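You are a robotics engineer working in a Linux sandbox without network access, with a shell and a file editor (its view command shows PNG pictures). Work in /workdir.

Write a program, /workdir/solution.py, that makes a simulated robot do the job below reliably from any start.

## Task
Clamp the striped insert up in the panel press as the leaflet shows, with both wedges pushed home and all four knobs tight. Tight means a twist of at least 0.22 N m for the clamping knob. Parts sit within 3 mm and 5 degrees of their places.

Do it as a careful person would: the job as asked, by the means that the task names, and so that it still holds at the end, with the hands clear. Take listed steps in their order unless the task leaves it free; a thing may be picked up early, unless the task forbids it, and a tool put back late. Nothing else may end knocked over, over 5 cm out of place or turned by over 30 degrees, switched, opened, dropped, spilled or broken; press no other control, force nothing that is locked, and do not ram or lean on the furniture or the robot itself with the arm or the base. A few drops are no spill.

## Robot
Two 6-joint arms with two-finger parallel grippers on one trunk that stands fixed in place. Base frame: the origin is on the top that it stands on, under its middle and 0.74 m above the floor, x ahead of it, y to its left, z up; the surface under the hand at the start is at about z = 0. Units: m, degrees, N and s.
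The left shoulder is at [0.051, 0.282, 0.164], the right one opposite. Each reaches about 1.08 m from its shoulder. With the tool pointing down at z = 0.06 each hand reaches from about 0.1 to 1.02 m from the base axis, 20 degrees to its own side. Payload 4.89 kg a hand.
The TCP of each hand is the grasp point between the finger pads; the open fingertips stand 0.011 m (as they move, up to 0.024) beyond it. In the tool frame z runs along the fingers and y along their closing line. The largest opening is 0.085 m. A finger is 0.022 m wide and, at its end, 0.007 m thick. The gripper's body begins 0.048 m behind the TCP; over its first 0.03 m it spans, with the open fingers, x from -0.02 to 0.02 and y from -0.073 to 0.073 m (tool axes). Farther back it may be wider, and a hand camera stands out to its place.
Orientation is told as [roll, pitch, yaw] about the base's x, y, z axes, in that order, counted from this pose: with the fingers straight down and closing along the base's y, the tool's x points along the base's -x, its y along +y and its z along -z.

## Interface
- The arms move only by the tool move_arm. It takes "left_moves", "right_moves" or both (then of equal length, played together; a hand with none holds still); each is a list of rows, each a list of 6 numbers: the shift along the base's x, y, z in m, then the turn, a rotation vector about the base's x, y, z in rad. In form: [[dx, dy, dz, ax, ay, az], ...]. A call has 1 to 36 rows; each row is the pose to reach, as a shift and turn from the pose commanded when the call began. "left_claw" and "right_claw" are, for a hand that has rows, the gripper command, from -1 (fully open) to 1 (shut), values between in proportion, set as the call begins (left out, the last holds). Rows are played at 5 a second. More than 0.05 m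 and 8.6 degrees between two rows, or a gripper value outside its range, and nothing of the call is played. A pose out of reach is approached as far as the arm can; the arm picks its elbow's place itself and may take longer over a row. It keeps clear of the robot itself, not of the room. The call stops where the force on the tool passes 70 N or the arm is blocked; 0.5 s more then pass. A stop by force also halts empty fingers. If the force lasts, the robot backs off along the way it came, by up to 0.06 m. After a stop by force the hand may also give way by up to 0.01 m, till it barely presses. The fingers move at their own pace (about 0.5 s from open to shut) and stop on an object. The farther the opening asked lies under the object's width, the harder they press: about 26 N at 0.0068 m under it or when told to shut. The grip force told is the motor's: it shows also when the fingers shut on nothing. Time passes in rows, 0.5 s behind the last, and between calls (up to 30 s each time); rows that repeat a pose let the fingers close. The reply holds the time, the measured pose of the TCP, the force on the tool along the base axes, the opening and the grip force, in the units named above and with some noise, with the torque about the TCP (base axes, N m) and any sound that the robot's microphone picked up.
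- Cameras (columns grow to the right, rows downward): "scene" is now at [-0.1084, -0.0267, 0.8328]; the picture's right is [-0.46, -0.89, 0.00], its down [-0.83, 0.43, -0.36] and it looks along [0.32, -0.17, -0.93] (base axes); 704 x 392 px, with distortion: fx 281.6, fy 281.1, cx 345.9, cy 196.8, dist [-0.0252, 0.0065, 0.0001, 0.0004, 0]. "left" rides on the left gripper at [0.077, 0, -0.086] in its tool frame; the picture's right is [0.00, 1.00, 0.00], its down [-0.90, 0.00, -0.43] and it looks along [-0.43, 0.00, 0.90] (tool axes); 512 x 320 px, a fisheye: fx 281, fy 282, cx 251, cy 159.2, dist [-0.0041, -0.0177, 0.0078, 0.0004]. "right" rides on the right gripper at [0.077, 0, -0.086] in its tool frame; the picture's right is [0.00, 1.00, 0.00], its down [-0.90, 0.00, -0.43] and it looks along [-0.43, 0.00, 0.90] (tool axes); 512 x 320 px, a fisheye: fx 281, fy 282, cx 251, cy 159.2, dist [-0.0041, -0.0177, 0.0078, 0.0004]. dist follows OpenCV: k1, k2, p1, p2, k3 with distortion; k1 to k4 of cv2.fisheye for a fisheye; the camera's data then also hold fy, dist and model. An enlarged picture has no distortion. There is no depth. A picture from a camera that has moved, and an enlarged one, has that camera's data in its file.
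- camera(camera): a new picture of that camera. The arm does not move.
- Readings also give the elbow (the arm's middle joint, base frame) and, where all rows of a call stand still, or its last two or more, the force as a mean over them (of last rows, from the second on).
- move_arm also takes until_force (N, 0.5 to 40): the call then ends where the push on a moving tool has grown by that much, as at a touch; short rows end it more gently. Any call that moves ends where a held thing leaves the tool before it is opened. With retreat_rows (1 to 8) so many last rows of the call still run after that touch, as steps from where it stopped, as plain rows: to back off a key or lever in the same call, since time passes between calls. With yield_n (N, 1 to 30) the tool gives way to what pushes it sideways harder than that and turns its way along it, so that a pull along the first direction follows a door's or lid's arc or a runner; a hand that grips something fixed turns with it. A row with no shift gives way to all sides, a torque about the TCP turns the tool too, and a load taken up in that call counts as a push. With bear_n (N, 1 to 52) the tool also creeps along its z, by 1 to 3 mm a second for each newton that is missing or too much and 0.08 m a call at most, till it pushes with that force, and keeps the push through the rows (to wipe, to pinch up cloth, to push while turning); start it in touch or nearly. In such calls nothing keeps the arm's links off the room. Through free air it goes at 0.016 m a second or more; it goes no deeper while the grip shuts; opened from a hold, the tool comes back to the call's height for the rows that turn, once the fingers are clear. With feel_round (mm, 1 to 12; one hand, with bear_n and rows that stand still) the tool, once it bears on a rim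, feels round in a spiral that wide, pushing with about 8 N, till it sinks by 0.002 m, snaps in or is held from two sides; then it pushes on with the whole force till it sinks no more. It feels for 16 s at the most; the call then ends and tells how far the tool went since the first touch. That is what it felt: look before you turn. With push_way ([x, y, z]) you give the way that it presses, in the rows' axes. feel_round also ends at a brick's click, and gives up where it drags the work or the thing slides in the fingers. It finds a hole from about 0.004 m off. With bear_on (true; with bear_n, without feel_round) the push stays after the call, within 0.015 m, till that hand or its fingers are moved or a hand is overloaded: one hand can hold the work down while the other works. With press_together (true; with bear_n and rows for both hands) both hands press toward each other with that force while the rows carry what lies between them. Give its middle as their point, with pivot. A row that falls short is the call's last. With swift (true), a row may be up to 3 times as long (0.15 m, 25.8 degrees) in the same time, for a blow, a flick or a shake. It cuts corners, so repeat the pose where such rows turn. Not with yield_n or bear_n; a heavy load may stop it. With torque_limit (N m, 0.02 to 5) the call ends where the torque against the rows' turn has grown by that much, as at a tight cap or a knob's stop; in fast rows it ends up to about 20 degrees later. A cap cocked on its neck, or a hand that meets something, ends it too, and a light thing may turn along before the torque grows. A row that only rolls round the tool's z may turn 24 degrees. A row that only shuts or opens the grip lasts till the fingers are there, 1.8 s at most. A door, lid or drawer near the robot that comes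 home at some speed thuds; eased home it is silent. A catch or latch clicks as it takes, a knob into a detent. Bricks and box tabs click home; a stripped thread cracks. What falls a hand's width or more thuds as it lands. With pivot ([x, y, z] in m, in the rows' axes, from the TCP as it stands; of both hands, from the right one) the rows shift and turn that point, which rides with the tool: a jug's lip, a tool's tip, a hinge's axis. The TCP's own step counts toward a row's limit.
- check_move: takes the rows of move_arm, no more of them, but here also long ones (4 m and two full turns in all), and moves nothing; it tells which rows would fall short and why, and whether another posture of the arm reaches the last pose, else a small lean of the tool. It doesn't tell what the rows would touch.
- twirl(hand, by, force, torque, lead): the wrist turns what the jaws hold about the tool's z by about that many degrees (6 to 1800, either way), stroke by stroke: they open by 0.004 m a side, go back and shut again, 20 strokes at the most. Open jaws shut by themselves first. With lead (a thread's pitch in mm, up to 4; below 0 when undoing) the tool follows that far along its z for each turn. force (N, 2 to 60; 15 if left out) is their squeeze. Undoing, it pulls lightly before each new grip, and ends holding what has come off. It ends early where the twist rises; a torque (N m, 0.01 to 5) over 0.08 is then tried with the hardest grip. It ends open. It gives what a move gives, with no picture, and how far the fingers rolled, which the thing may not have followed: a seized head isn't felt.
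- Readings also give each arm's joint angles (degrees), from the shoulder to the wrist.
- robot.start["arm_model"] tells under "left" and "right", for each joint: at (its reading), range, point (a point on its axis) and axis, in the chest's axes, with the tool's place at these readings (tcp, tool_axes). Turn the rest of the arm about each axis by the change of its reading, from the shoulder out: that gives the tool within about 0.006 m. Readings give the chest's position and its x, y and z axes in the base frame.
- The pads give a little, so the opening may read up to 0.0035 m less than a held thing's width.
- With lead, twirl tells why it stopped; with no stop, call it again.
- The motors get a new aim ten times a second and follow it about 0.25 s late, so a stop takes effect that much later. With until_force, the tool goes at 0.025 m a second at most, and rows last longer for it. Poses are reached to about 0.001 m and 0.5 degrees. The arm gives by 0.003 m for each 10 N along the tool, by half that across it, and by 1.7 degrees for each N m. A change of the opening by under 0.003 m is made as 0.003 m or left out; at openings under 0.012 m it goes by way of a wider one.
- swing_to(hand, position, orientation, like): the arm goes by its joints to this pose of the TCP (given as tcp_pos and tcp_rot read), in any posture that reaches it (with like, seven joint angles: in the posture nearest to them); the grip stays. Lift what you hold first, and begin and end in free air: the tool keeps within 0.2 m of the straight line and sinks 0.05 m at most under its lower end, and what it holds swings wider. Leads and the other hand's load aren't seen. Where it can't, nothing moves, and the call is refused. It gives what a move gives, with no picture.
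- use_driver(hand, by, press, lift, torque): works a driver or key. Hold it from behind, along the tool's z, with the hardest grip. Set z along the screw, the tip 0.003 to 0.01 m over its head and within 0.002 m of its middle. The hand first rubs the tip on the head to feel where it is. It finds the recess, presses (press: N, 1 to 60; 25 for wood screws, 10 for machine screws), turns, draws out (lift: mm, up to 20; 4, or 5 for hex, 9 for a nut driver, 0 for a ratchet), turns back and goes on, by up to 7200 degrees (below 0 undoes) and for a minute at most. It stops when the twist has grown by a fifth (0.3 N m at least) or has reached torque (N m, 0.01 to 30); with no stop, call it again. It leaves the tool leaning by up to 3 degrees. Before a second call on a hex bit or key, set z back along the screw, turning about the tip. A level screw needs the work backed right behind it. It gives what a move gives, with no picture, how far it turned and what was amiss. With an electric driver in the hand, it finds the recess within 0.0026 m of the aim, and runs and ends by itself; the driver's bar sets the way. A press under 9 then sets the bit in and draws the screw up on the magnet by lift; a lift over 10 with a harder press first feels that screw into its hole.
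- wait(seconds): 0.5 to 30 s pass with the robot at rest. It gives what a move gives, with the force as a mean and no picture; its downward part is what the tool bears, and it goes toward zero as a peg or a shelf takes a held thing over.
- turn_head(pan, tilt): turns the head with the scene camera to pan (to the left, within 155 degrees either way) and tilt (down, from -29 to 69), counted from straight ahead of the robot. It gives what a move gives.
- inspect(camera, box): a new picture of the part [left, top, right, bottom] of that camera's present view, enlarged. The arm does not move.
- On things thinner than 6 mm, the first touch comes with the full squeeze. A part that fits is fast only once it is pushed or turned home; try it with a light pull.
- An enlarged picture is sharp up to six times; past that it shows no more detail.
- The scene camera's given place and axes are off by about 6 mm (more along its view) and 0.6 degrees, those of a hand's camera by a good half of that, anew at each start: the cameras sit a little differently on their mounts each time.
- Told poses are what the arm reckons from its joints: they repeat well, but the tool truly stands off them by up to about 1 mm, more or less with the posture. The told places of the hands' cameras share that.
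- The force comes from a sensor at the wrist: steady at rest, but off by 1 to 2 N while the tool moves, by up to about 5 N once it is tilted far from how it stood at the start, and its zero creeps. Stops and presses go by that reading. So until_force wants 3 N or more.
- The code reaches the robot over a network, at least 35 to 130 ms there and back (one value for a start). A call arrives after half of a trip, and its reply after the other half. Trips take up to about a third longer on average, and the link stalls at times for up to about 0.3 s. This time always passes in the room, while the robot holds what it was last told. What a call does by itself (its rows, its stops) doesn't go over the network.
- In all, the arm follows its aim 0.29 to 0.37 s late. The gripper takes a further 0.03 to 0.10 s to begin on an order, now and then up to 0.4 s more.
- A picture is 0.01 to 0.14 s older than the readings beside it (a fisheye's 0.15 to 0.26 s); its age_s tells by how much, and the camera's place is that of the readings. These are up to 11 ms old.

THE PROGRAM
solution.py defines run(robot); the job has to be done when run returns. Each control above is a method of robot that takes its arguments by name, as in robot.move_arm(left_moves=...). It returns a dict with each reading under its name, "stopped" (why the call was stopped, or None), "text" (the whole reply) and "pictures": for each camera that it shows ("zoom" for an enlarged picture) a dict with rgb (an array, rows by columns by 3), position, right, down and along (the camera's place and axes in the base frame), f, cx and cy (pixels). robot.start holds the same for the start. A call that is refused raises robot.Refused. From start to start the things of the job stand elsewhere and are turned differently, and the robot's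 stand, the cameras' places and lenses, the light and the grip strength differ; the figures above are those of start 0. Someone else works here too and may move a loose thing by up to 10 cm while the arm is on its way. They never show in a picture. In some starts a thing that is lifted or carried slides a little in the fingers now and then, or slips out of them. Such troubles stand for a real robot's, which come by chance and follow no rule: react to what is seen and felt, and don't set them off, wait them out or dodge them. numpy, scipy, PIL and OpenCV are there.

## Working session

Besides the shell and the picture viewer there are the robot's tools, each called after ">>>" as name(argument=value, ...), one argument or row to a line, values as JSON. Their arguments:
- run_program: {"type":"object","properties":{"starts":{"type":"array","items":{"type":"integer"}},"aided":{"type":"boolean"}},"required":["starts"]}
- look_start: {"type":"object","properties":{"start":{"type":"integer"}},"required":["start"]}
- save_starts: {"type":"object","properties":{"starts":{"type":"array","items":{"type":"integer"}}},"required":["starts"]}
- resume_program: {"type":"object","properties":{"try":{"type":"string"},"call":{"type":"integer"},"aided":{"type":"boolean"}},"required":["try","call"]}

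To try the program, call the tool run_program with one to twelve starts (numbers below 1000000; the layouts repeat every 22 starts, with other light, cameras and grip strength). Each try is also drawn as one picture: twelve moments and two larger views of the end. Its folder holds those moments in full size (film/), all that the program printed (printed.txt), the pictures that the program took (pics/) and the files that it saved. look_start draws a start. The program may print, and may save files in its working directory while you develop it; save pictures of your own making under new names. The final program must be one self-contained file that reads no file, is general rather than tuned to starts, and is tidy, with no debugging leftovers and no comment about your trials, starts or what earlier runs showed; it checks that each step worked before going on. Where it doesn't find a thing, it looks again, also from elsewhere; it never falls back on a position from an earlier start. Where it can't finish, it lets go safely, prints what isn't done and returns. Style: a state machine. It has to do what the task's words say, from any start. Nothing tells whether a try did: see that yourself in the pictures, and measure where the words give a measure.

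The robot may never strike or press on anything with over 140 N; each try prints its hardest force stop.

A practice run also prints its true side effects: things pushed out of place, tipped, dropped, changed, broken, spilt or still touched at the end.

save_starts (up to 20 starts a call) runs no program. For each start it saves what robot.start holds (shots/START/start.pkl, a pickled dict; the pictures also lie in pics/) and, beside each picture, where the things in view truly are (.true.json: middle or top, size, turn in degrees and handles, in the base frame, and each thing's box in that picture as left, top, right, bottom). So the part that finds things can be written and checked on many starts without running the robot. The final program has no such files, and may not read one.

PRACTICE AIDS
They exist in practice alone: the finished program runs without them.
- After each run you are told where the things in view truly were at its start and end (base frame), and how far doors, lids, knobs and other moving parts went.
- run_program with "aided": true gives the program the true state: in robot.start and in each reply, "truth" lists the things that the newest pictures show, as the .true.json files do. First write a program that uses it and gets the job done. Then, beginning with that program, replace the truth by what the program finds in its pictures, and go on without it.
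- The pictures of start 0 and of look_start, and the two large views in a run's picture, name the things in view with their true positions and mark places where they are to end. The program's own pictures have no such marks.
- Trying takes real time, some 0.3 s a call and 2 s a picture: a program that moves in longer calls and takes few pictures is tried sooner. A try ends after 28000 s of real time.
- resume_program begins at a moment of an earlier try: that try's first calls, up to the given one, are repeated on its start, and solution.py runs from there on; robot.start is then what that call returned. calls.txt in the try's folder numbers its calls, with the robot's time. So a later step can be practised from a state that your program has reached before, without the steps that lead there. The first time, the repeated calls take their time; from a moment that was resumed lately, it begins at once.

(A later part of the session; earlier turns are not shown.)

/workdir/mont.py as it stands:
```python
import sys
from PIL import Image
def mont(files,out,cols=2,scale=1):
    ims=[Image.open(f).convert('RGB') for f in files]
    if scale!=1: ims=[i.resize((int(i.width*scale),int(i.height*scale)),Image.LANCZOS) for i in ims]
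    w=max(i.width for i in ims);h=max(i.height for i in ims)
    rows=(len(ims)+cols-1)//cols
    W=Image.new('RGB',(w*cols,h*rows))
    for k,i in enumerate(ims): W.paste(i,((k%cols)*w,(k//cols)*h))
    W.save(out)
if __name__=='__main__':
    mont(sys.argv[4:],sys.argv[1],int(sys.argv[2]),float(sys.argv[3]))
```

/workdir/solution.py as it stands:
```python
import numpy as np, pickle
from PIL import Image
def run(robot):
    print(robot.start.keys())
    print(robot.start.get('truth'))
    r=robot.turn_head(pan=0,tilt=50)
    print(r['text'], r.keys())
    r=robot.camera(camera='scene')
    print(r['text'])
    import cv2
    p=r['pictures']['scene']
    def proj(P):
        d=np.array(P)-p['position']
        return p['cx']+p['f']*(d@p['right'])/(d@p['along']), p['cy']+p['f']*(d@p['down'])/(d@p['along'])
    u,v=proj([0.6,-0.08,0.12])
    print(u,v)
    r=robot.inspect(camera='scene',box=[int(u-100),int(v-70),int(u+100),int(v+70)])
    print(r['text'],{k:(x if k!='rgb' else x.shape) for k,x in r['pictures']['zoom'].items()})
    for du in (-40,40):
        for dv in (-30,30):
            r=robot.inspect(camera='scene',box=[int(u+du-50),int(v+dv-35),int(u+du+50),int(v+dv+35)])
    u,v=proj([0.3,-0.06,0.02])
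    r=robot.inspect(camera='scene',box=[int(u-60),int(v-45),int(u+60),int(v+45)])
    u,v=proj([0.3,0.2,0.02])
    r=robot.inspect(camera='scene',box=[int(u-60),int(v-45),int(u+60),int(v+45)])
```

View /tmp/a.png

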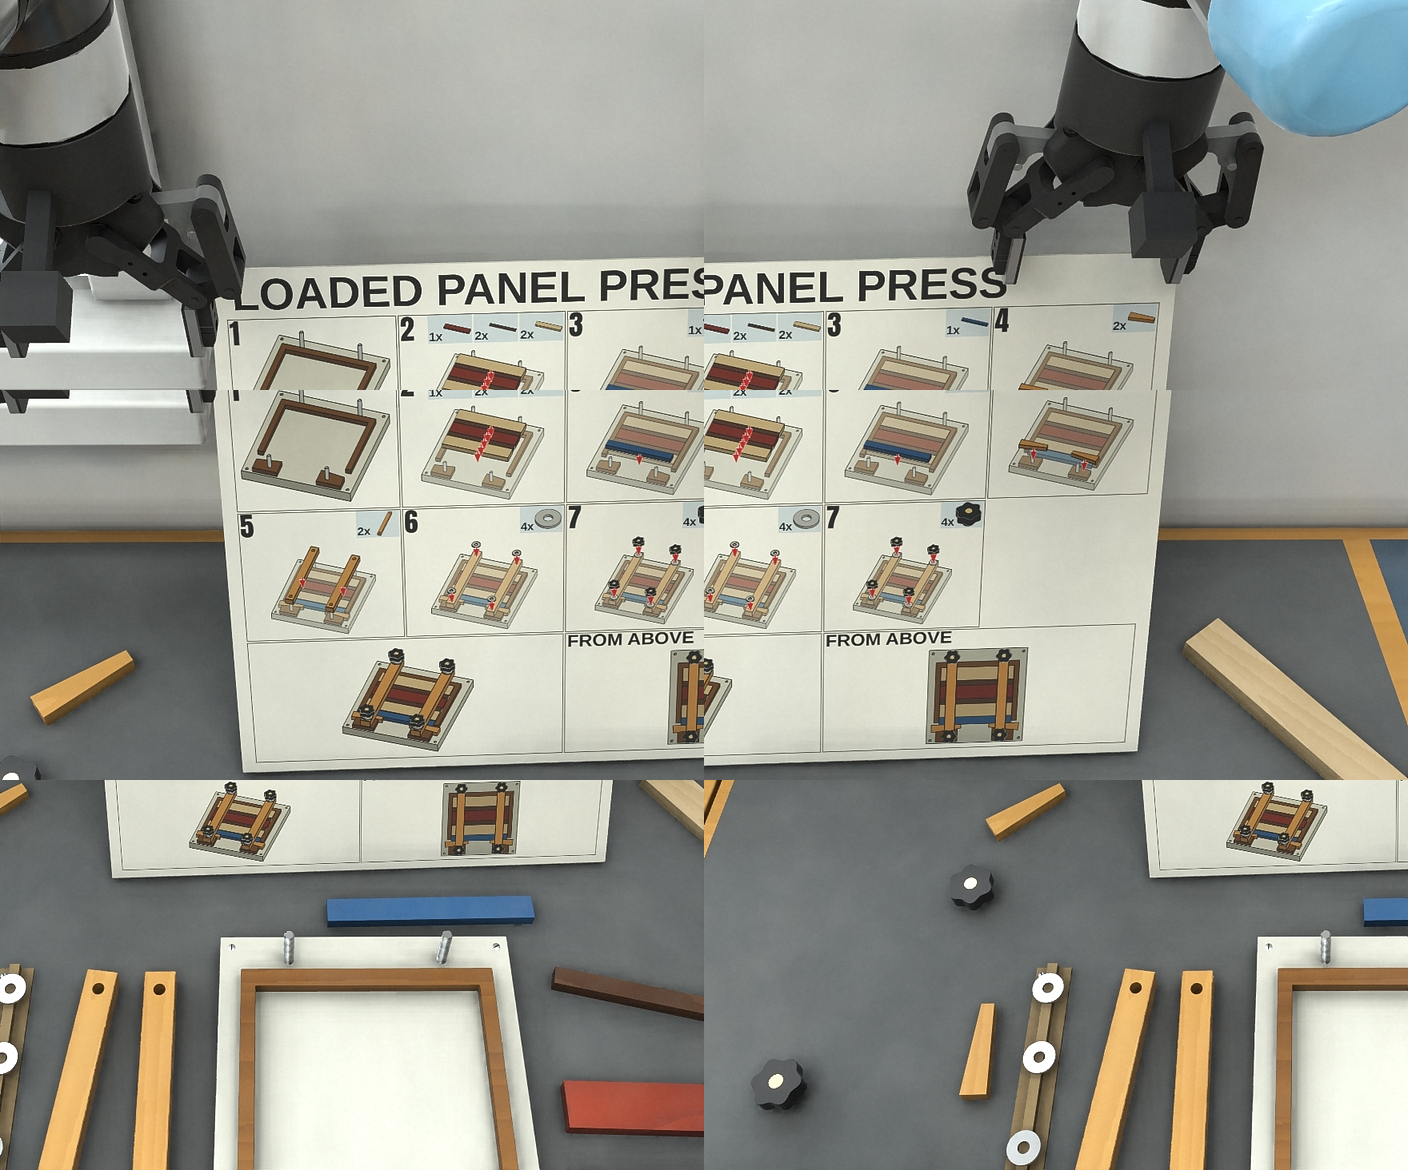

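View /workdir/runs/002_start4/film.png

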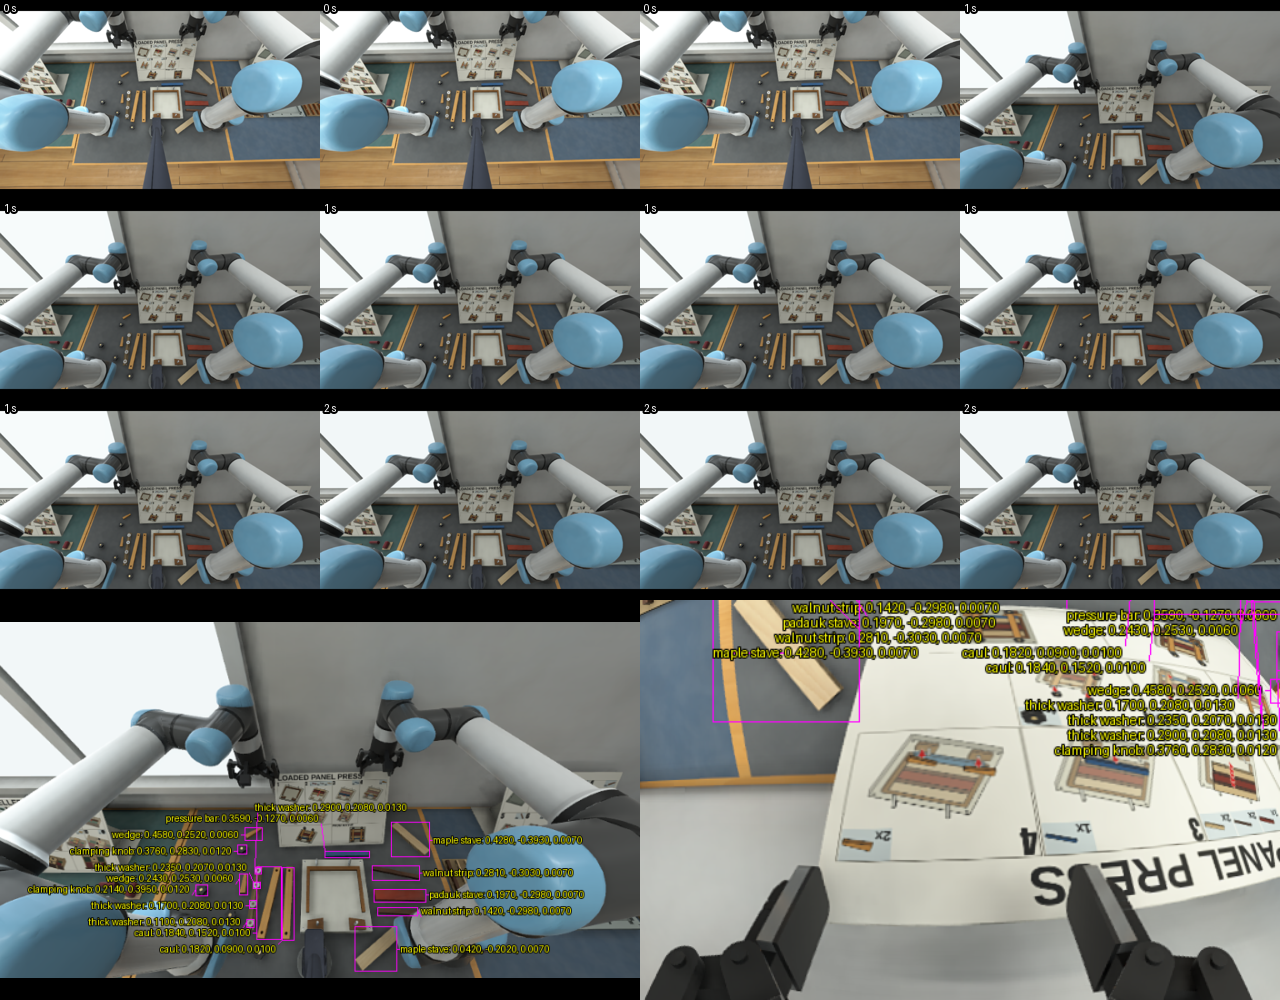

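```bash
cd /workdir; python3 - <<'E'
import json,glob
for s in range(20):
    d={}
    for f in glob.glob(f'shots/{s}/pics/*.true.json'):
        for t in json.load(open(f))['things']:
            d[(t['name'],tuple(t['centre']))]=t
    print(s,'; '.join(f"{k[0].split()[0][:4]}{k[1][0]:.2f},{k[1][1]:.2f},{int(t['yaw'])}" for k,t in d.items()))
    ks=set()
    for t in d.values(): ks|={(t['name'],tuple(t['size']),tuple(t.keys()))}
    if s==0: k0=ks
    elif ks-k0: print(ks-k0)
E
```

```text
0 mapl0.20,-0.32,131; waln0.19,-0.19,175; pada0.32,-0.28,-87; waln0.42,-0.33,-99; mapl0.46,-0.10,-87; pres0.51,-0.42,119; wedg0.59,0.22,-72; caul0.29,0.10,-92; wedg0.47,0.25,-91; caul0.33,0.16,-85; thic0.21,0.21,-90; thic0.26,0.21,-87; thic0.33,0.21,-90; thic0.37,0.21,-94; clam0.29,0.30,-126; clam0.07,0.14,101
1 mapl0.17,-0.28,-95; waln0.22,-0.39,88; pada0.32,-0.31,-93; waln0.36,-0.30,-90; mapl0.41,-0.29,-87; pres0.56,-0.37,-38; wedg0.46,0.12,106; caul0.26,0.10,-90; wedg0.44,-0.01,87; caul0.28,0.15,-90; thic0.23,0.21,-84; thic0.27,0.21,-90; thic0.32,0.21,-87; thic0.38,0.20,-94; clam0.41,0.28,151; clam0.11,0.21,50
2 mapl0.20,-0.33,-86; waln0.26,-0.35,-90; pada0.30,-0.34,-93; waln0.37,-0.38,-83; mapl0.43,-0.36,92; pres0.47,-0.35,-90; wedg0.22,0.21,22; caul0.36,0.01,-88; wedg0.56,0.21,-76; caul0.33,0.11,-90; thic0.21,0.16,-90; thic0.28,0.16,-93; thic0.33,0.16,-90; thic0.40,0.16,-87; clam0.16,0.31,116; clam0.35,0.21,96
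{('walnut strip', (0.17, 0.014, 0.014), ('name', 'centre', 'size', 'yaw', 'tilt', 'foot_top_z')), ('thick washer', (0.024, 0.023, 0.003), ('name', 'centre', 'size', 'yaw', 'tilt', 'foot_top_z'))}
3 mapl0.22,-0.39,-94; waln0.05,-0.13,-39; pada0.31,-0.39,-87; waln0.36,-0.34,-88; mapl0.41,-0.40,-95; pres0.47,-0.24,-88; wedg0.44,0.27,88; caul0.30,0.03,-79; wedg0.54,0.15,38; caul0.34,0.11,-89; thic0.21,0.16,-79; thic0.25,0.16,-89; thic0.33,0.16,-90; thic0.39,0.16,-80; clam0.08,0.09,56; clam0.20,0.22,-31
4 mapl0.04,-0.20,-56; waln0.14,-0.30,-93; pada0.20,-0.30,-92; waln0.28,-0.30,-103; mapl0.43,-0.39,37; pres0.36,-0.13,-89; wedg0.24,0.25,-179; caul0.18,0.09,-89; wedg0.46,0.25,126; caul0.18,0.15,-98; thic0.11,0.21,-90; thic0.17,0.21,-90; thic0.23,0.21,-91; thic0.29,0.21,-90; clam0.38,0.28,12; clam0.21,0.40,30
5 mapl0.20,-0.36,-80; waln0.07,-0.21,73; pada0.29,-0.28,-93; waln0.36,-0.30,-90; mapl0.41,-0.33,-96; pres0.47,-0.31,-90; wedg0.43,0.06,1; caul0.30,0.09,-90; wedg0.51,0.23,91; caul0.36,0.15,-89; thic0.22,0.21,-88; thic0.27,0.21,-90; thic0.35,0.21,-92; thic0.39,0.21,-90; clam0.24,0.35,-78; clam0.09,0.17,-63
{('walnut strip', (0.17, 0.014, 0.014), ('name', 'centre', 'size', 'yaw', 'tilt', 'foot_top_z'))}
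6 mapl0.05,-0.24,176; waln0.24,-0.36,-90; pada0.30,-0.39,-96; waln0.37,-0.32,-89; mapl0.41,-0.33,92; pres0.47,-0.38,-84; wedg0.43,0.09,167; caul0.34,0.03,-86; wedg0.16,0.27,-148; caul0.30,0.34,177; thic0.21,0.16,-90; thic0.27,0.16,-90; thic0.33,0.16,-90; thic0.39,0.16,-90; clam0.10,0.06,101; clam0.16,0.02,76
7 mapl0.24,-0.36,87; waln0.10,-0.23,-69; pada0.31,-0.35,-90; waln0.37,-0.35,-94; mapl0.18,-0.38,88; pres0.49,-0.41,2; wedg0.32,0.33,135; caul0.25,0.01,-91; wedg0.47,0.31,18; caul0.21,0.08,-89; thic0.21,0.16,-90; thic0.27,0.16,-84; thic0.34,0.16,-85; thic0.39,0.16,-90; clam0.18,0.21,-110; clam0.53,0.16,144
{('walnut strip', (0.17, 0.014, 0.014), ('name', 'centre', 'size', 'yaw', 'tilt', 'foot_top_z'))}
8 mapl0.10,-0.19,-67; waln0.18,-0.31,-93; pada0.31,-0.35,-102; waln0.23,-0.36,-93; mapl0.41,-0.31,-91; pres0.47,-0.32,-91; wedg0.33,0.34,-72; caul0.46,-0.03,-175; wedg0.59,0.29,-99; caul0.20,0.26,90; thic0.23,0.21,-89; thic0.27,0.21,-90; thic0.34,0.21,-93; thic0.39,0.21,-89; clam0.19,0.31,41; clam0.44,0.30,105
9 mapl0.26,-0.35,-90; waln0.21,-0.35,-98; pada0.14,-0.23,100; waln0.37,-0.40,-85; mapl0.42,-0.35,-90; pres0.46,-0.29,-92; wedg0.50,0.09,95; caul0.20,0.02,-87; wedg0.49,0.21,-36; caul0.29,0.09,-83; thic0.22,0.16,-89; thic0.28,0.16,-95; thic0.33,0.16,-90; thic0.40,0.16,-93; clam0.22,0.28,155; clam0.10,-0.08,-78
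10 mapl0.15,-0.29,90; waln0.23,-0.40,76; pada0.30,-0.36,-83; waln0.38,-0.39,-78; mapl0.45,-0.21,-86; pres0.57,-0.39,-17; wedg0.41,0.03,89; caul0.22,0.04,-85; wedg0.32,0.24,171; caul0.32,0.10,-92; thic0.20,0.16,-97; thic0.27,0.16,-90; thic0.33,0.15,-89; thic0.39,0.16,-85; clam0.18,0.35,-78; clam0.06,0.20,-71
{('walnut strip', (0.17, 0.014, 0.014), ('name', 'centre', 'size', 'yaw', 'tilt', 'foot_top_z')), ('thick washer', (0.024, 0.023, 0.003), ('name', 'centre', 'size', 'yaw', 'tilt', 'foot_top_z')), ('padauk stave', (0.17, 0.034, 0.014), ('name', 'centre', 'size', 'yaw', 'tilt', 'foot_top_z'))}
11 mapl0.17,-0.32,-85; waln0.24,-0.39,-87; pada0.30,-0.41,-87; waln0.34,-0.45,-85; mapl0.40,-0.42,88; pres0.54,-0.44,13; wedg0.49,0.13,33; caul0.21,0.02,-81; wedg0.45,0.28,62; caul0.27,0.10,-93; thic0.21,0.16,-84; thic0.27,0.16,-92; thic0.33,0.16,-90; thic0.39,0.16,-90; clam0.21,0.31,111; clam0.11,0.17,148
{('walnut strip', (0.17, 0.014, 0.014), ('name', 'centre', 'size', 'yaw', 'tilt', 'foot_top_z')), ('padauk stave', (0.17, 0.034, 0.014), ('name', 'centre', 'size', 'yaw', 'tilt', 'foot_top_z'))}
12 mapl0.07,-0.16,-84; waln0.21,-0.32,108; pada0.31,-0.32,-94; waln0.36,-0.27,-92; mapl0.42,-0.29,-91; pres0.47,-0.14,-88; wedg0.45,0.00,86; caul0.29,0.09,-87; wedg0.30,0.31,98; caul0.26,0.14,-89; thic0.21,0.21,-90; thic0.28,0.21,-88; thic0.33,0.21,-95; thic0.39,0.21,-90; clam0.41,0.33,-122; clam0.14,0.20,-107
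13 mapl0.20,-0.39,-87; waln0.13,-0.26,105; pada0.28,-0.38,-102; waln0.35,-0.34,-88; mapl0.41,-0.41,-92; pres0.53,-0.45,85; wedg0.50,0.28,-143; caul0.32,0.04,-98; wedg0.36,0.25,94; caul0.31,0.10,-91; thic0.22,0.16,-94; thic0.27,0.16,-90; thic0.32,0.16,-90; thic0.39,0.16,-90; clam0.11,0.02,-36; clam0.39,0.35,-40
{('walnut strip', (0.17, 0.014, 0.014), ('name', 'centre', 'size', 'yaw', 'tilt', 'foot_top_z')), ('padauk stave', (0.17, 0.034, 0.014), ('name', 'centre', 'size', 'yaw', 'tilt', 'foot_top_z'))}
14 mapl0.11,-0.22,-28; waln0.25,-0.33,-83; pada0.31,-0.28,-88; waln0.36,-0.30,-85; mapl0.42,-0.29,-83; pres0.47,-0.30,-90; wedg0.47,0.26,-119; caul0.30,0.08,-93; wedg0.28,0.39,-159; caul0.28,0.16,-92; thic0.21,0.21,-90; thic0.27,0.21,-90; thic0.33,0.21,-90; thic0.40,0.21,-92; clam0.12,-0.04,165; clam0.46,0.17,82
{('walnut strip', (0.17, 0.014, 0.014), ('name', 'centre', 'size', 'yaw', 'tilt', 'foot_top_z')), ('thick washer', (0.024, 0.023, 0.003), ('name', 'centre', 'size', 'yaw', 'tilt', 'foot_top_z')), ('padauk stave', (0.17, 0.034, 0.014), ('name', 'centre', 'size', 'yaw', 'tilt', 'foot_top_z'))}
15 mapl0.12,-0.23,-31; waln0.24,-0.40,-100; pada0.31,-0.34,-94; waln0.37,-0.34,-83; mapl0.43,-0.32,-91; pres0.47,-0.35,-90; wedg0.57,0.22,-103; caul0.28,0.03,94; wedg0.47,0.22,-121; caul0.32,0.09,-87; thic0.20,0.16,-82; thic0.28,0.16,-93; thic0.33,0.15,-90; thic0.39,0.16,-90; clam0.21,0.24,26; clam0.33,0.21,-158
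{('walnut strip', (0.17, 0.014, 0.014), ('name', 'centre', 'size', 'yaw', 'tilt', 'foot_top_z'))}
16 mapl0.13,-0.28,97; waln0.20,-0.28,-86; pada0.25,-0.35,-94; waln0.31,-0.30,-90; mapl0.36,-0.27,-92; pres0.41,-0.34,-90; wedg0.26,0.14,140; caul0.26,0.08,-91; wedg0.15,0.29,-130; caul0.04,0.18,15; thic0.17,0.21,-87; thic0.22,0.21,-90; thic0.28,0.20,-89; thic0.35,0.21,-93; clam0.31,0.35,61; clam0.34,0.28,-28
{('caul', (0.024, 0.238, 0.02), ('name', 'centre', 'size', 'yaw', 'tilt', 'foot_top_z'))}
17 mapl0.05,-0.24,-159; waln0.20,-0.34,-100; pada0.46,-0.14,-90; waln0.32,-0.31,-118; mapl0.41,-0.36,-91; pres0.44,-0.51,170; wedg0.59,0.16,-154; caul0.28,0.02,94; wedg0.30,0.32,110; caul0.31,0.10,-82; thic0.21,0.16,-94; thic0.28,0.16,-88; thic0.33,0.16,-90; thic0.38,0.16,-84; clam0.01,0.21,174; clam0.07,0.07,168
18 mapl0.14,-0.21,110; waln0.27,-0.40,90; pada0.31,-0.35,-90; waln0.35,-0.34,-90; mapl0.42,-0.35,-90; pres0.52,-0.45,-130; wedg0.37,0.22,-150; caul0.27,0.02,-90; wedg0.23,0.34,78; caul0.27,0.09,89; thic0.20,0.16,-95; thic0.27,0.16,-95; thic0.34,0.16,-86; thic0.40,0.16,-85; clam0.11,0.19,-88; clam0.07,0.08,142
19 mapl0.06,-0.27,-139; waln0.22,-0.39,-77; pada0.31,-0.34,-94; waln0.36,-0.33,-89; mapl0.41,-0.39,-93; pres0.54,-0.43,34; wedg0.08,0.06,-83; caul0.26,0.01,-89; wedg0.47,0.22,-147; caul0.31,0.07,-95; thic0.21,0.16,-90; thic0.27,0.16,-90; thic0.33,0.16,-90; thic0.38,0.16,-89; clam0.14,0.28,175; clam0.57,0.26,45
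{('thick washer', (0.024, 0.023, 0.003), ('name', 'centre', 'size', 'yaw', 'tilt', 'foot_top_z')), ('pressure bar', (0.17, 0.02, 0.012), ('name', 'centre', 'size', 'yaw', 'tilt', 'foot_top_z')), ('wedge', (0.07, 0.02, 0.012), ('name', 'centre', 'size', 'yaw', 'tilt', 'foot_top_z')), ('walnut strip', (0.17, 0.014, 0.014), ('name', 'centre', 'size', 'yaw', 'tilt', 'foot_top_z')), ('padauk stave', (0.17, 0.034, 0.014), ('name', 'centre', 'size', 'yaw', 'tilt', 'foot_top_z'))}
```

```bash
cd /workdir; mkdir -p dev; cat > dev/base0.py <<'E'
import numpy as np, cv2, pickle
from scipy.spatial.transform import Rotation as Rot
R0=np.diag([-1.,1,-1])
def ori(yaw=0,pitch=0,roll=0):
    return Rot.from_euler('xyz',[roll,pitch,yaw],degrees=True).as_matrix()@R0
class B:
    def __init__(s,robot):
        s.r=robot; s.last=robot.start
        s.cmd={h:s.pose(h) for h in('left','right')}
    def pose(s,h):
        r,p,y=s.last[h+'_tcp_rot']
        return np.array(s.last[h+'_tcp_pos'],float),ori(y,p,r)
    def go(s,h,p,R=None,step=0.045,claw=None,hold=0,**kw):
        p0,Ra=s.cmd[h]; p=np.array(p,float)
        if R is None: R=Ra
        rv=Rot.from_matrix(R@Ra.T).as_rotvec()
        n=int(max(1,np.ceil(np.linalg.norm(p-p0)/step),np.ceil(np.degrees(np.linalg.norm(rv))/8.3)))
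        rows=[list(map(float,np.r_[(p-p0),rv]*(i/n))) for i in range(1,n+1)]
        rows+= [rows[-1]]*hold
        if claw is not None: kw[h+'_claw']=claw
        s.last=s.r.move_arm(**{h+'_moves':rows},**kw)
        if s.last['stopped'] or kw.get('bear_n') or kw.get('yield_n'):
            s.cmd[h]=s.pose(h)
        else: s.cmd[h]=(p,R)
        l=s.last
        print(h,'go',np.round(p,4),'->',l[h+'_tcp_pos'],l[h+'_tcp_rot'],'F',l[h+'_wrist_force'],'w',l[h+'_width'],l[h+'_grasp_force'],'stop',l['stopped'],l[h+'_joint angles'])
        return l
    def pic(s,c):
        return s.r.camera(camera=c)['pictures'][c]
    def zoom(s,c,box):
        return s.r.inspect(camera=c,box=[int(b) for b in box])['pictures']['zoom']
def proj(p,P):
    d=np.atleast_2d(P)-p['position']
    x,y,z=d@p['right'],d@p['down'],d@p['along']
    a,b=x/z,y/z; r=np.hypot(a,b)+1e-12
    k=p.get('dist')
    if p.get('model')=='fisheye':
        t=np.arctan2(np.hypot(x,y),z); td=t*(1+k[0]*t**2+k[1]*t**4+k[2]*t**6+k[3]*t**8)
        h=np.hypot(x,y)+1e-12
        a,b=x/h*td,y/h*td
    elif k is not None:
        m=1+k[0]*r**2+k[1]*r**4+k[4]*r**6
        a,b=a*m+2*k[2]*a*b+k[3]*(r*r+2*a*a),b*m+k[2]*(r*r+2*b*b)+2*k[3]*a*b
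    return np.c_[p['cx']+p['f']*a,p['cy']+p.get('fy',p['f'])*b]
E
cat dev/base0.py > solution.py; cat >> solution.py <<'E'
def run(robot):
    b=B(robot)
    b.go('left',[0.35,0.35,0.32],ori())
    b.go('right',[0.36,-0.05,0.25],ori(0,-15))
    p=b.pic('right')
    for u in range(4):
        for v in range(3):
            b.zoom('right',[40+u*105,20+v*75,40+u*105+128,20+v*75+80])
    b.go('right',[0.2,-0.05,0.2],ori(0,15))
    b.pic('right')
    b.zoom('right',[0,0,511,319])
    b.zoom('right',[128,0,384,160])
    b.zoom('right',[128,100,384,260])
E
```

```text
(no output)
```

>>> run_program(
  starts=[4],
  aided=true,
)

```text
start 4: the program ran to its end; ended at 6 s after 20 calls; force stops 0; side effects: none; picture: runs/003_start4/film.png
truly, at the start (base frame, m): maple stave middle [0.042, -0.202, 0.007], turned -56.0 degrees; walnut strip middle [0.142, -0.298, 0.007], turned -93.0 degrees; padauk stave middle [0.197, -0.298, 0.007], turned -92.0 degrees; walnut strip middle [0.281, -0.303, 0.007], turned -103.0 degrees; maple stave middle [0.428, -0.393, 0.007], turned 37.0 degrees; pressure bar middle [0.359, -0.127, 0.006], turned -89.0 degrees; wedge middle [0.243, 0.253, 0.006], turned -179.0 degrees; caul middle [0.182, 0.09, 0.01], turned -89.0 degrees; wedge middle [0.458, 0.252, 0.006], turned 126.0 degrees; caul middle [0.184, 0.152, 0.01], turned -98.0 degrees; thick washer middle [0.11, 0.208, 0.013], turned -90.0 degrees; thick washer middle [0.17, 0.208, 0.013], turned -90.0 degrees; thick washer middle [0.235, 0.207, 0.013], turned -91.0 degrees; thick washer middle [0.29, 0.208, 0.013], turned -90.0 degrees; clamping knob middle [0.376, 0.283, 0.012], turned 12.0 degrees; clamping knob middle [0.214, 0.395, 0.012],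 turned 30.0 degrees
truly, at the end (base frame, m): maple stave middle [0.042, -0.202, 0.007], turned -56.0 degrees; walnut strip middle [0.142, -0.298, 0.007], turned -93.0 degrees; padauk stave middle [0.197, -0.298, 0.007], turned -92.0 degrees; walnut strip middle [0.281, -0.303, 0.007], turned -103.0 degrees; maple stave middle [0.428, -0.393, 0.007], turned 37.0 degrees; pressure bar middle [0.359, -0.127, 0.006], turned -89.0 degrees; wedge middle [0.243, 0.253, 0.006], turned -179.0 degrees; caul middle [0.182, 0.09, 0.01], turned -89.0 degrees; wedge middle [0.458, 0.252, 0.006], turned 126.0 degrees; caul middle [0.184, 0.152, 0.01], turned -98.0 degrees; thick washer middle [0.11, 0.208, 0.013], turned -90.0 degrees; thick washer middle [0.17, 0.208, 0.013], turned -90.0 degrees; thick washer middle [0.235, 0.207, 0.013], turned -91.0 degrees; thick washer middle [0.29, 0.208, 0.013], turned -90.0 degrees; clamping knob middle [0.376, 0.283, 0.012], turned 12.0 degrees; clamping knob middle [0.214, 0.395, 0.012], turned 30.0 degrees
left go [0.35 0.35 0.32] -> [0.35, 0.3496, 0.3193] [-0.3, -0.2, 0.0] F [-0.1, 0.3, 0.4] w 0.0851 0.1 stop None [-13.3, -32.0, 0.0, 116.6, 84.8, 89.7, -13.2]
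right go [ 0.36 -0.05  0.25] -> [0.3594, -0.0497, 0.2499] [-0.1, -15.2, 0.2] F [1.5, -0.7, 0.9] w 0.0851 0.0 stop None [39.7, -7.0, 0.0, 115.2, 120.0, 99.6, 38.5]
right go [ 0.2  -0.05  0.2 ] -> [0.2, -0.0494, 0.2] [-0.1, 14.6, 0.1] F [-0.8, 0.3, -0.2] w 0.0851 0.0 stop None [43.0, -9.2, 0.0, 118.6, 98.5, 80.2, 42.0]
```

```bash
cd /workdir/runs/003_start4/pics; ls | tr '\n' ' '; python3 - <<'E'
from PIL import Image
import glob
f=sorted(glob.glob('*zoom.png'))
W=Image.new('RGB',(512*4,320*3))
for k in range(12):
    W.paste(Image.open(f[k]),((k//3)*512,(k%3)*320))
W.rotate(180).save('/tmp/a.png')
E
python3 /workdir/mont.py /tmp/b.png 2 1 018_right.png 018_zoom.png 019_zoom.png 020_zoom.png 2>/dev/null || python3 /workdir/mont.py /tmp/b.png 2 1 017_right.png 018_zoom.png 019_zoom.png 020_zoom.png
```

```text
000_left.json 000_left.png 000_right.json 000_right.png 000_scene.json 000_scene.png 003_right.json 003_right.png 004_zoom.json 004_zoom.png 005_zoom.json 005_zoom.png 006_zoom.json 006_zoom.png 007_zoom.json 007_zoom.png 008_zoom.json 008_zoom.png 009_zoom.json 009_zoom.png 010_zoom.json 010_zoom.png 011_zoom.json 011_zoom.png 012_zoom.json 012_zoom.png 013_zoom.json 013_zoom.png 014_zoom.json 014_zoom.png 015_zoom.json 015_zoom.png 018_right.json 018_right.png 019_zoom.json 019_zoom.png 020_zoom.json 020_zoom.png 021_zoom.json 021_zoom.png Traceback (most recent call last):
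  File "/workdir/mont.py", line 12, in <module>
    mont(sys.argv[4:],sys.argv[1],int(sys.argv[2]),float(sys.argv[3]))
    ~~~~^^^^^^^^^^^^^^^^^^^^^^^^^^^^^^^^^^^^^^^^^^^^^^^^^^^^^^^^^^^^^^
  File "/workdir/mont.py", line 4, in mont
    ims=[Image.open(f).convert('RGB') for f in files]
         ~~~~~~~~~~^^^
    fp = builtins.open(filename, "rb")
FileNotFoundError: [Errno 2] No such file or directory: '017_right.png'
```

View /tmp/a.png

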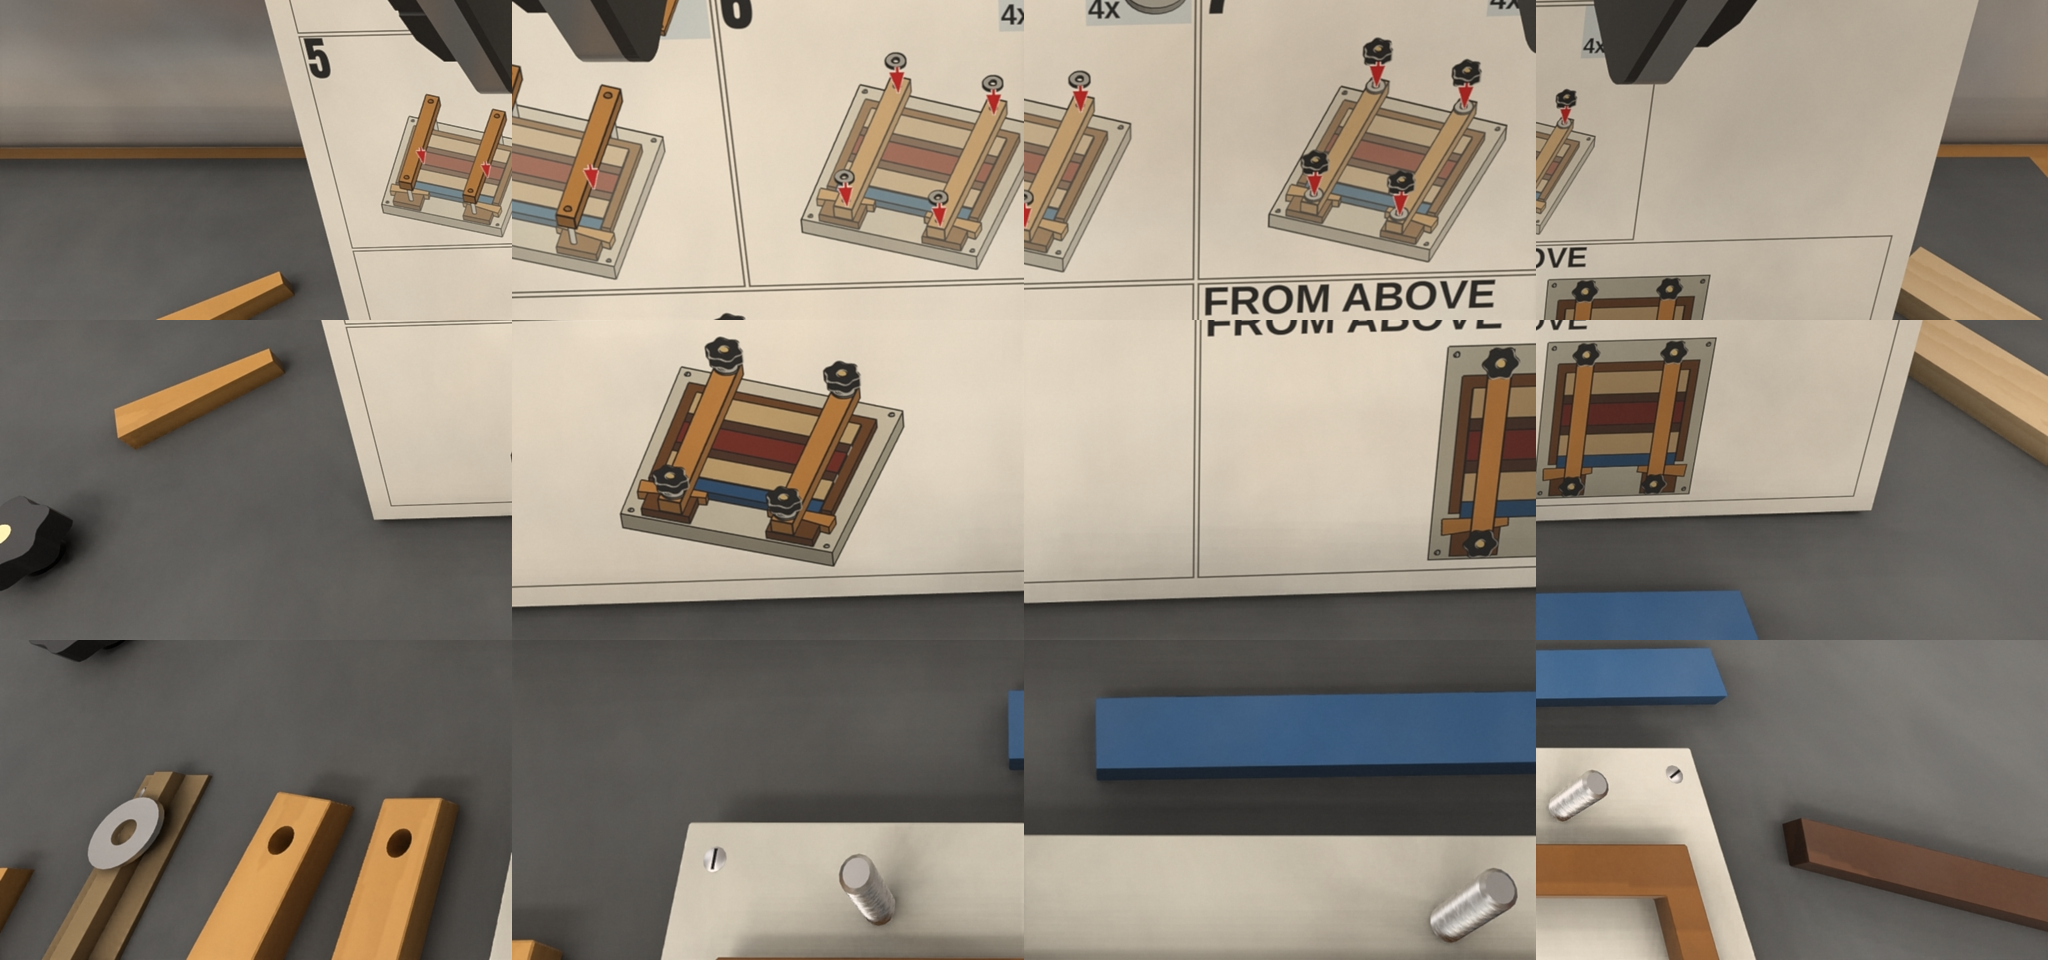

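View /tmp/b.png

```text
The path /tmp/b.png does not exist. Please provide a valid path.
```

```bash
cd /workdir/runs/003_start4/pics; python3 /workdir/mont.py /tmp/b.png 2 1.3 018_right.png 019_zoom.png 020_zoom.png 021_zoom.png; cat 019_zoom.json 020_zoom.json
```

```text
{"position": [0.1476, -0.0496, 0.3019], "right": [-0.0021, 1.0, -0.0023], "down": [0.9824, 0.0025, 0.1867], "along": [0.1867, -0.0018, -0.9824], "f": 157.7, "cx": 245.7, "cy": 255.3, "age_s": 0.215}{"position": [0.1476, -0.0496, 0.302], "right": [-0.0021, 1.0, -0.0022], "down": [0.9825, 0.0025, 0.1862], "along": [0.1862, -0.0017, -0.9825], "f": 455.5, "cx": 243.8, "cy": 414.8, "age_s": 0.196}
```

View /tmp/b.png

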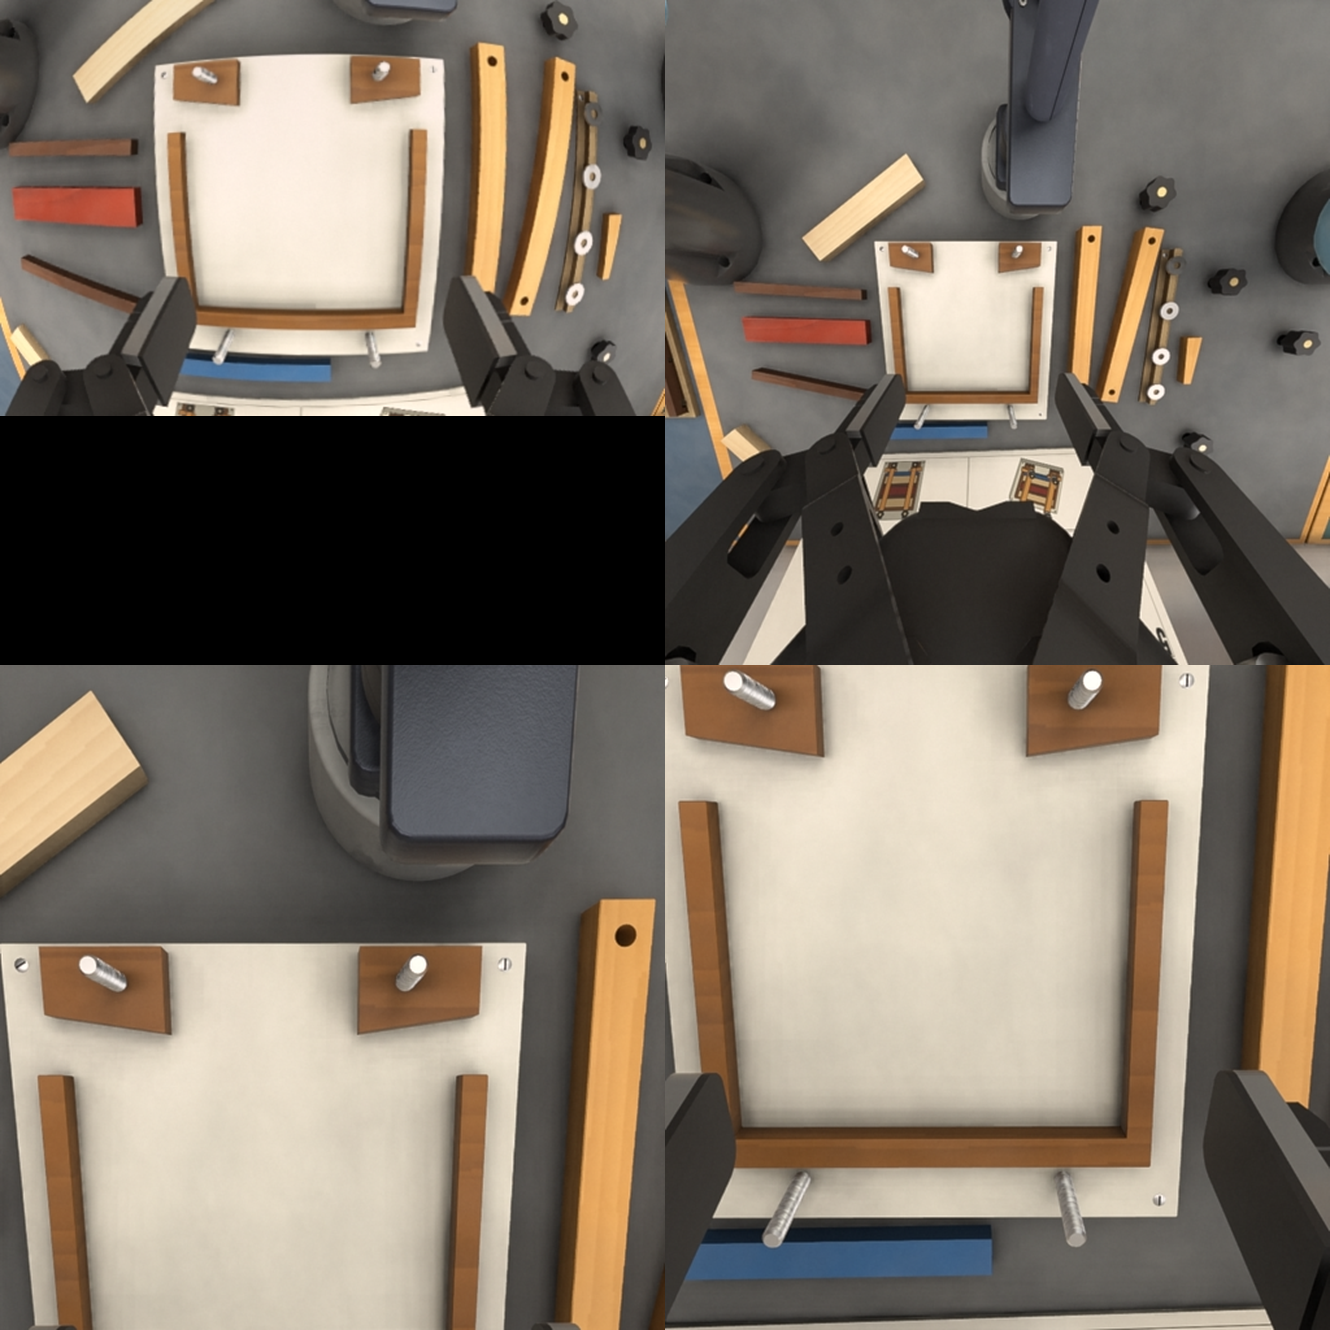

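```bash
cd /workdir; cat > dev/u.py <<'E'
import numpy as np, json, cv2
from PIL import Image
def load(f):
    p=json.load(open(f.replace('.png','.json')))
    p={k:(np.array(v) if isinstance(v,list) else v) for k,v in p.items()}
    p['rgb']=np.array(Image.open(f).convert('RGB'))
    return p
def ray(p,u,v):
    d=p['along']+p['right']*(u-p['cx'])/p['f']+p['down']*(v-p['cy'])/p['f']
    return d/np.linalg.norm(d)
def onz(p,u,v,z):
    d=ray(p,u,v); return p['position']+d*(z-p['position'][2])/d[2]
def tri(obs):
    A=np.zeros((3,3));b=np.zeros(3)
    for p,u,v in obs:
        d=ray(p,u,v);M=np.eye(3)-np.outer(d,d);A+=M;b+=M@p['position']
    return np.linalg.solve(A,b)
E
python3 - <<'E'
import sys; sys.path.insert(0,'dev')
from u import *
np.set_printoptions(precision=4,suppress=True)
a=load('runs/003_start4/pics/020_zoom.png');b=load('runs/003_start4/pics/021_zoom.png')
A=lambda x,y:(a,x/1.3,(y-665)/1.3)
Bb=lambda x,y:(b,(x-665)/1.3,(y-665)/1.3)
c=load('runs/003_start4/pics/010_zoom.png');d=load('runs/003_start4/pics/007_zoom.png')
print(c['rgb'].shape)
for n,o,z in [('plate nr',A(525,943),.016),('plate fl',Bb(1177,1217),.016),('stud',A(88,965),.06),('stud',A(418,965),.06),('stud',Bb(772,1239),.06),('stud',Bb(1076,1238),.06),('fence',A(39,1076),.028),('fence',A(487,1076),.028),('fence',Bb(1150,1166),.028),('blk',A(358,1034),.028),('blk',A(170,1034),.028),('post',A(400,838),.2)]:
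    print(n,onz(*o,z))
E
cat dev/base0.py > solution.py; cat >> solution.py <<'E'
def run(robot):
    b=B(robot)
    b.go('left',[0.35,0.35,0.32],ori())
    b.go('right',[0.19,-0.045,0.15],ori(0))
    def touch(x,y,z0,z1,claw):
        b.go('right',[x,y,z0],ori(0),claw=claw,hold=3)
        l=b.go('right',[x,y,z1],step=0.002,until_force=4)
        l=robot.wait(seconds=0.5); print('TOUCH',claw,l['right_width'],l['right_tcp_pos'],l['right_wrist_force'])
        b.go('right',[x,y,z0])
    for c in (1,0.75,0.5,0.25,0,-0.5,-1):
        touch(0.19,-0.045,0.055,0.01,c)
    b.go('right',[0.19,-0.045,0.1],claw=1)
    b.go('right',[0.235,-0.30,0.1],claw=1)
    b.go('right',[0.35,-0.25,0.1],claw=1)
    touch(0.35,-0.25,0.04,0.005,1)
    b.go('right',[0.3,-0.25,0.15],claw=-1)
    for tgt in ([0.2,-0.32,0.02],[0.05,-0.24,0.02],[0.1,-0.02,0.02],[0.04,-0.2,0.02]):
        p=b.cmd['right'][0]
        r=robot.check_move(right_moves=[[tgt[0]-p[0],tgt[1]-p[1],0,0,0,0],[tgt[0]-p[0],tgt[1]-p[1],tgt[2]-p[2],0,0,0]])
        print(tgt,{k:v for k,v in r.items() if k not in('truth',)})
    k=0
    for pos,yaw,pitch in (([0.22,-0.045,0.17],0,15),([0.22,-0.045,0.17],90,15),([0.22,-0.045,0.17],170,15),([0.22,-0.045,0.17],0,15),([0.22,-0.045,0.17],-90,15)):
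        b.go('right',pos,Rot.from_euler('z',yaw,degrees=True).as_matrix()@ori(0,pitch),hold=2)
        b.zoom('right',[130,30,380,280])
    b.go('right',[0.3,-0.25,0.2],ori(0))
    b.go('right',[0.3,-0.1,0.2],ori(0,70))
    b.zoom('right',[100,10,400,310])
    b.go('right',[0.25,-0.25,0.2],Rot.from_euler('z',-45,degrees=True).as_matrix()@ori(0,70))
    b.zoom('right',[100,10,400,310])
E
```

```text
(512, 512, 3)
plate nr [0.081 0.044 0.016]
plate fl [0.3397 0.046  0.016 ]
stud [ 0.0995 -0.1387  0.06  ]
stud [ 0.0993 -0.0112  0.06  ]
stud [ 0.321  -0.1379  0.06  ]
stud [ 0.3201 -0.0104  0.06  ]
fence [ 0.1407 -0.1761  0.028 ]
fence [0.1403 0.0267 0.028 ]
fence [0.3055 0.0279 0.028 ]
blk [ 0.1221 -0.0319  0.028 ]
blk [ 0.1223 -0.1159  0.028 ]
post [ 0.1084 -0.0369  0.2   ]
```

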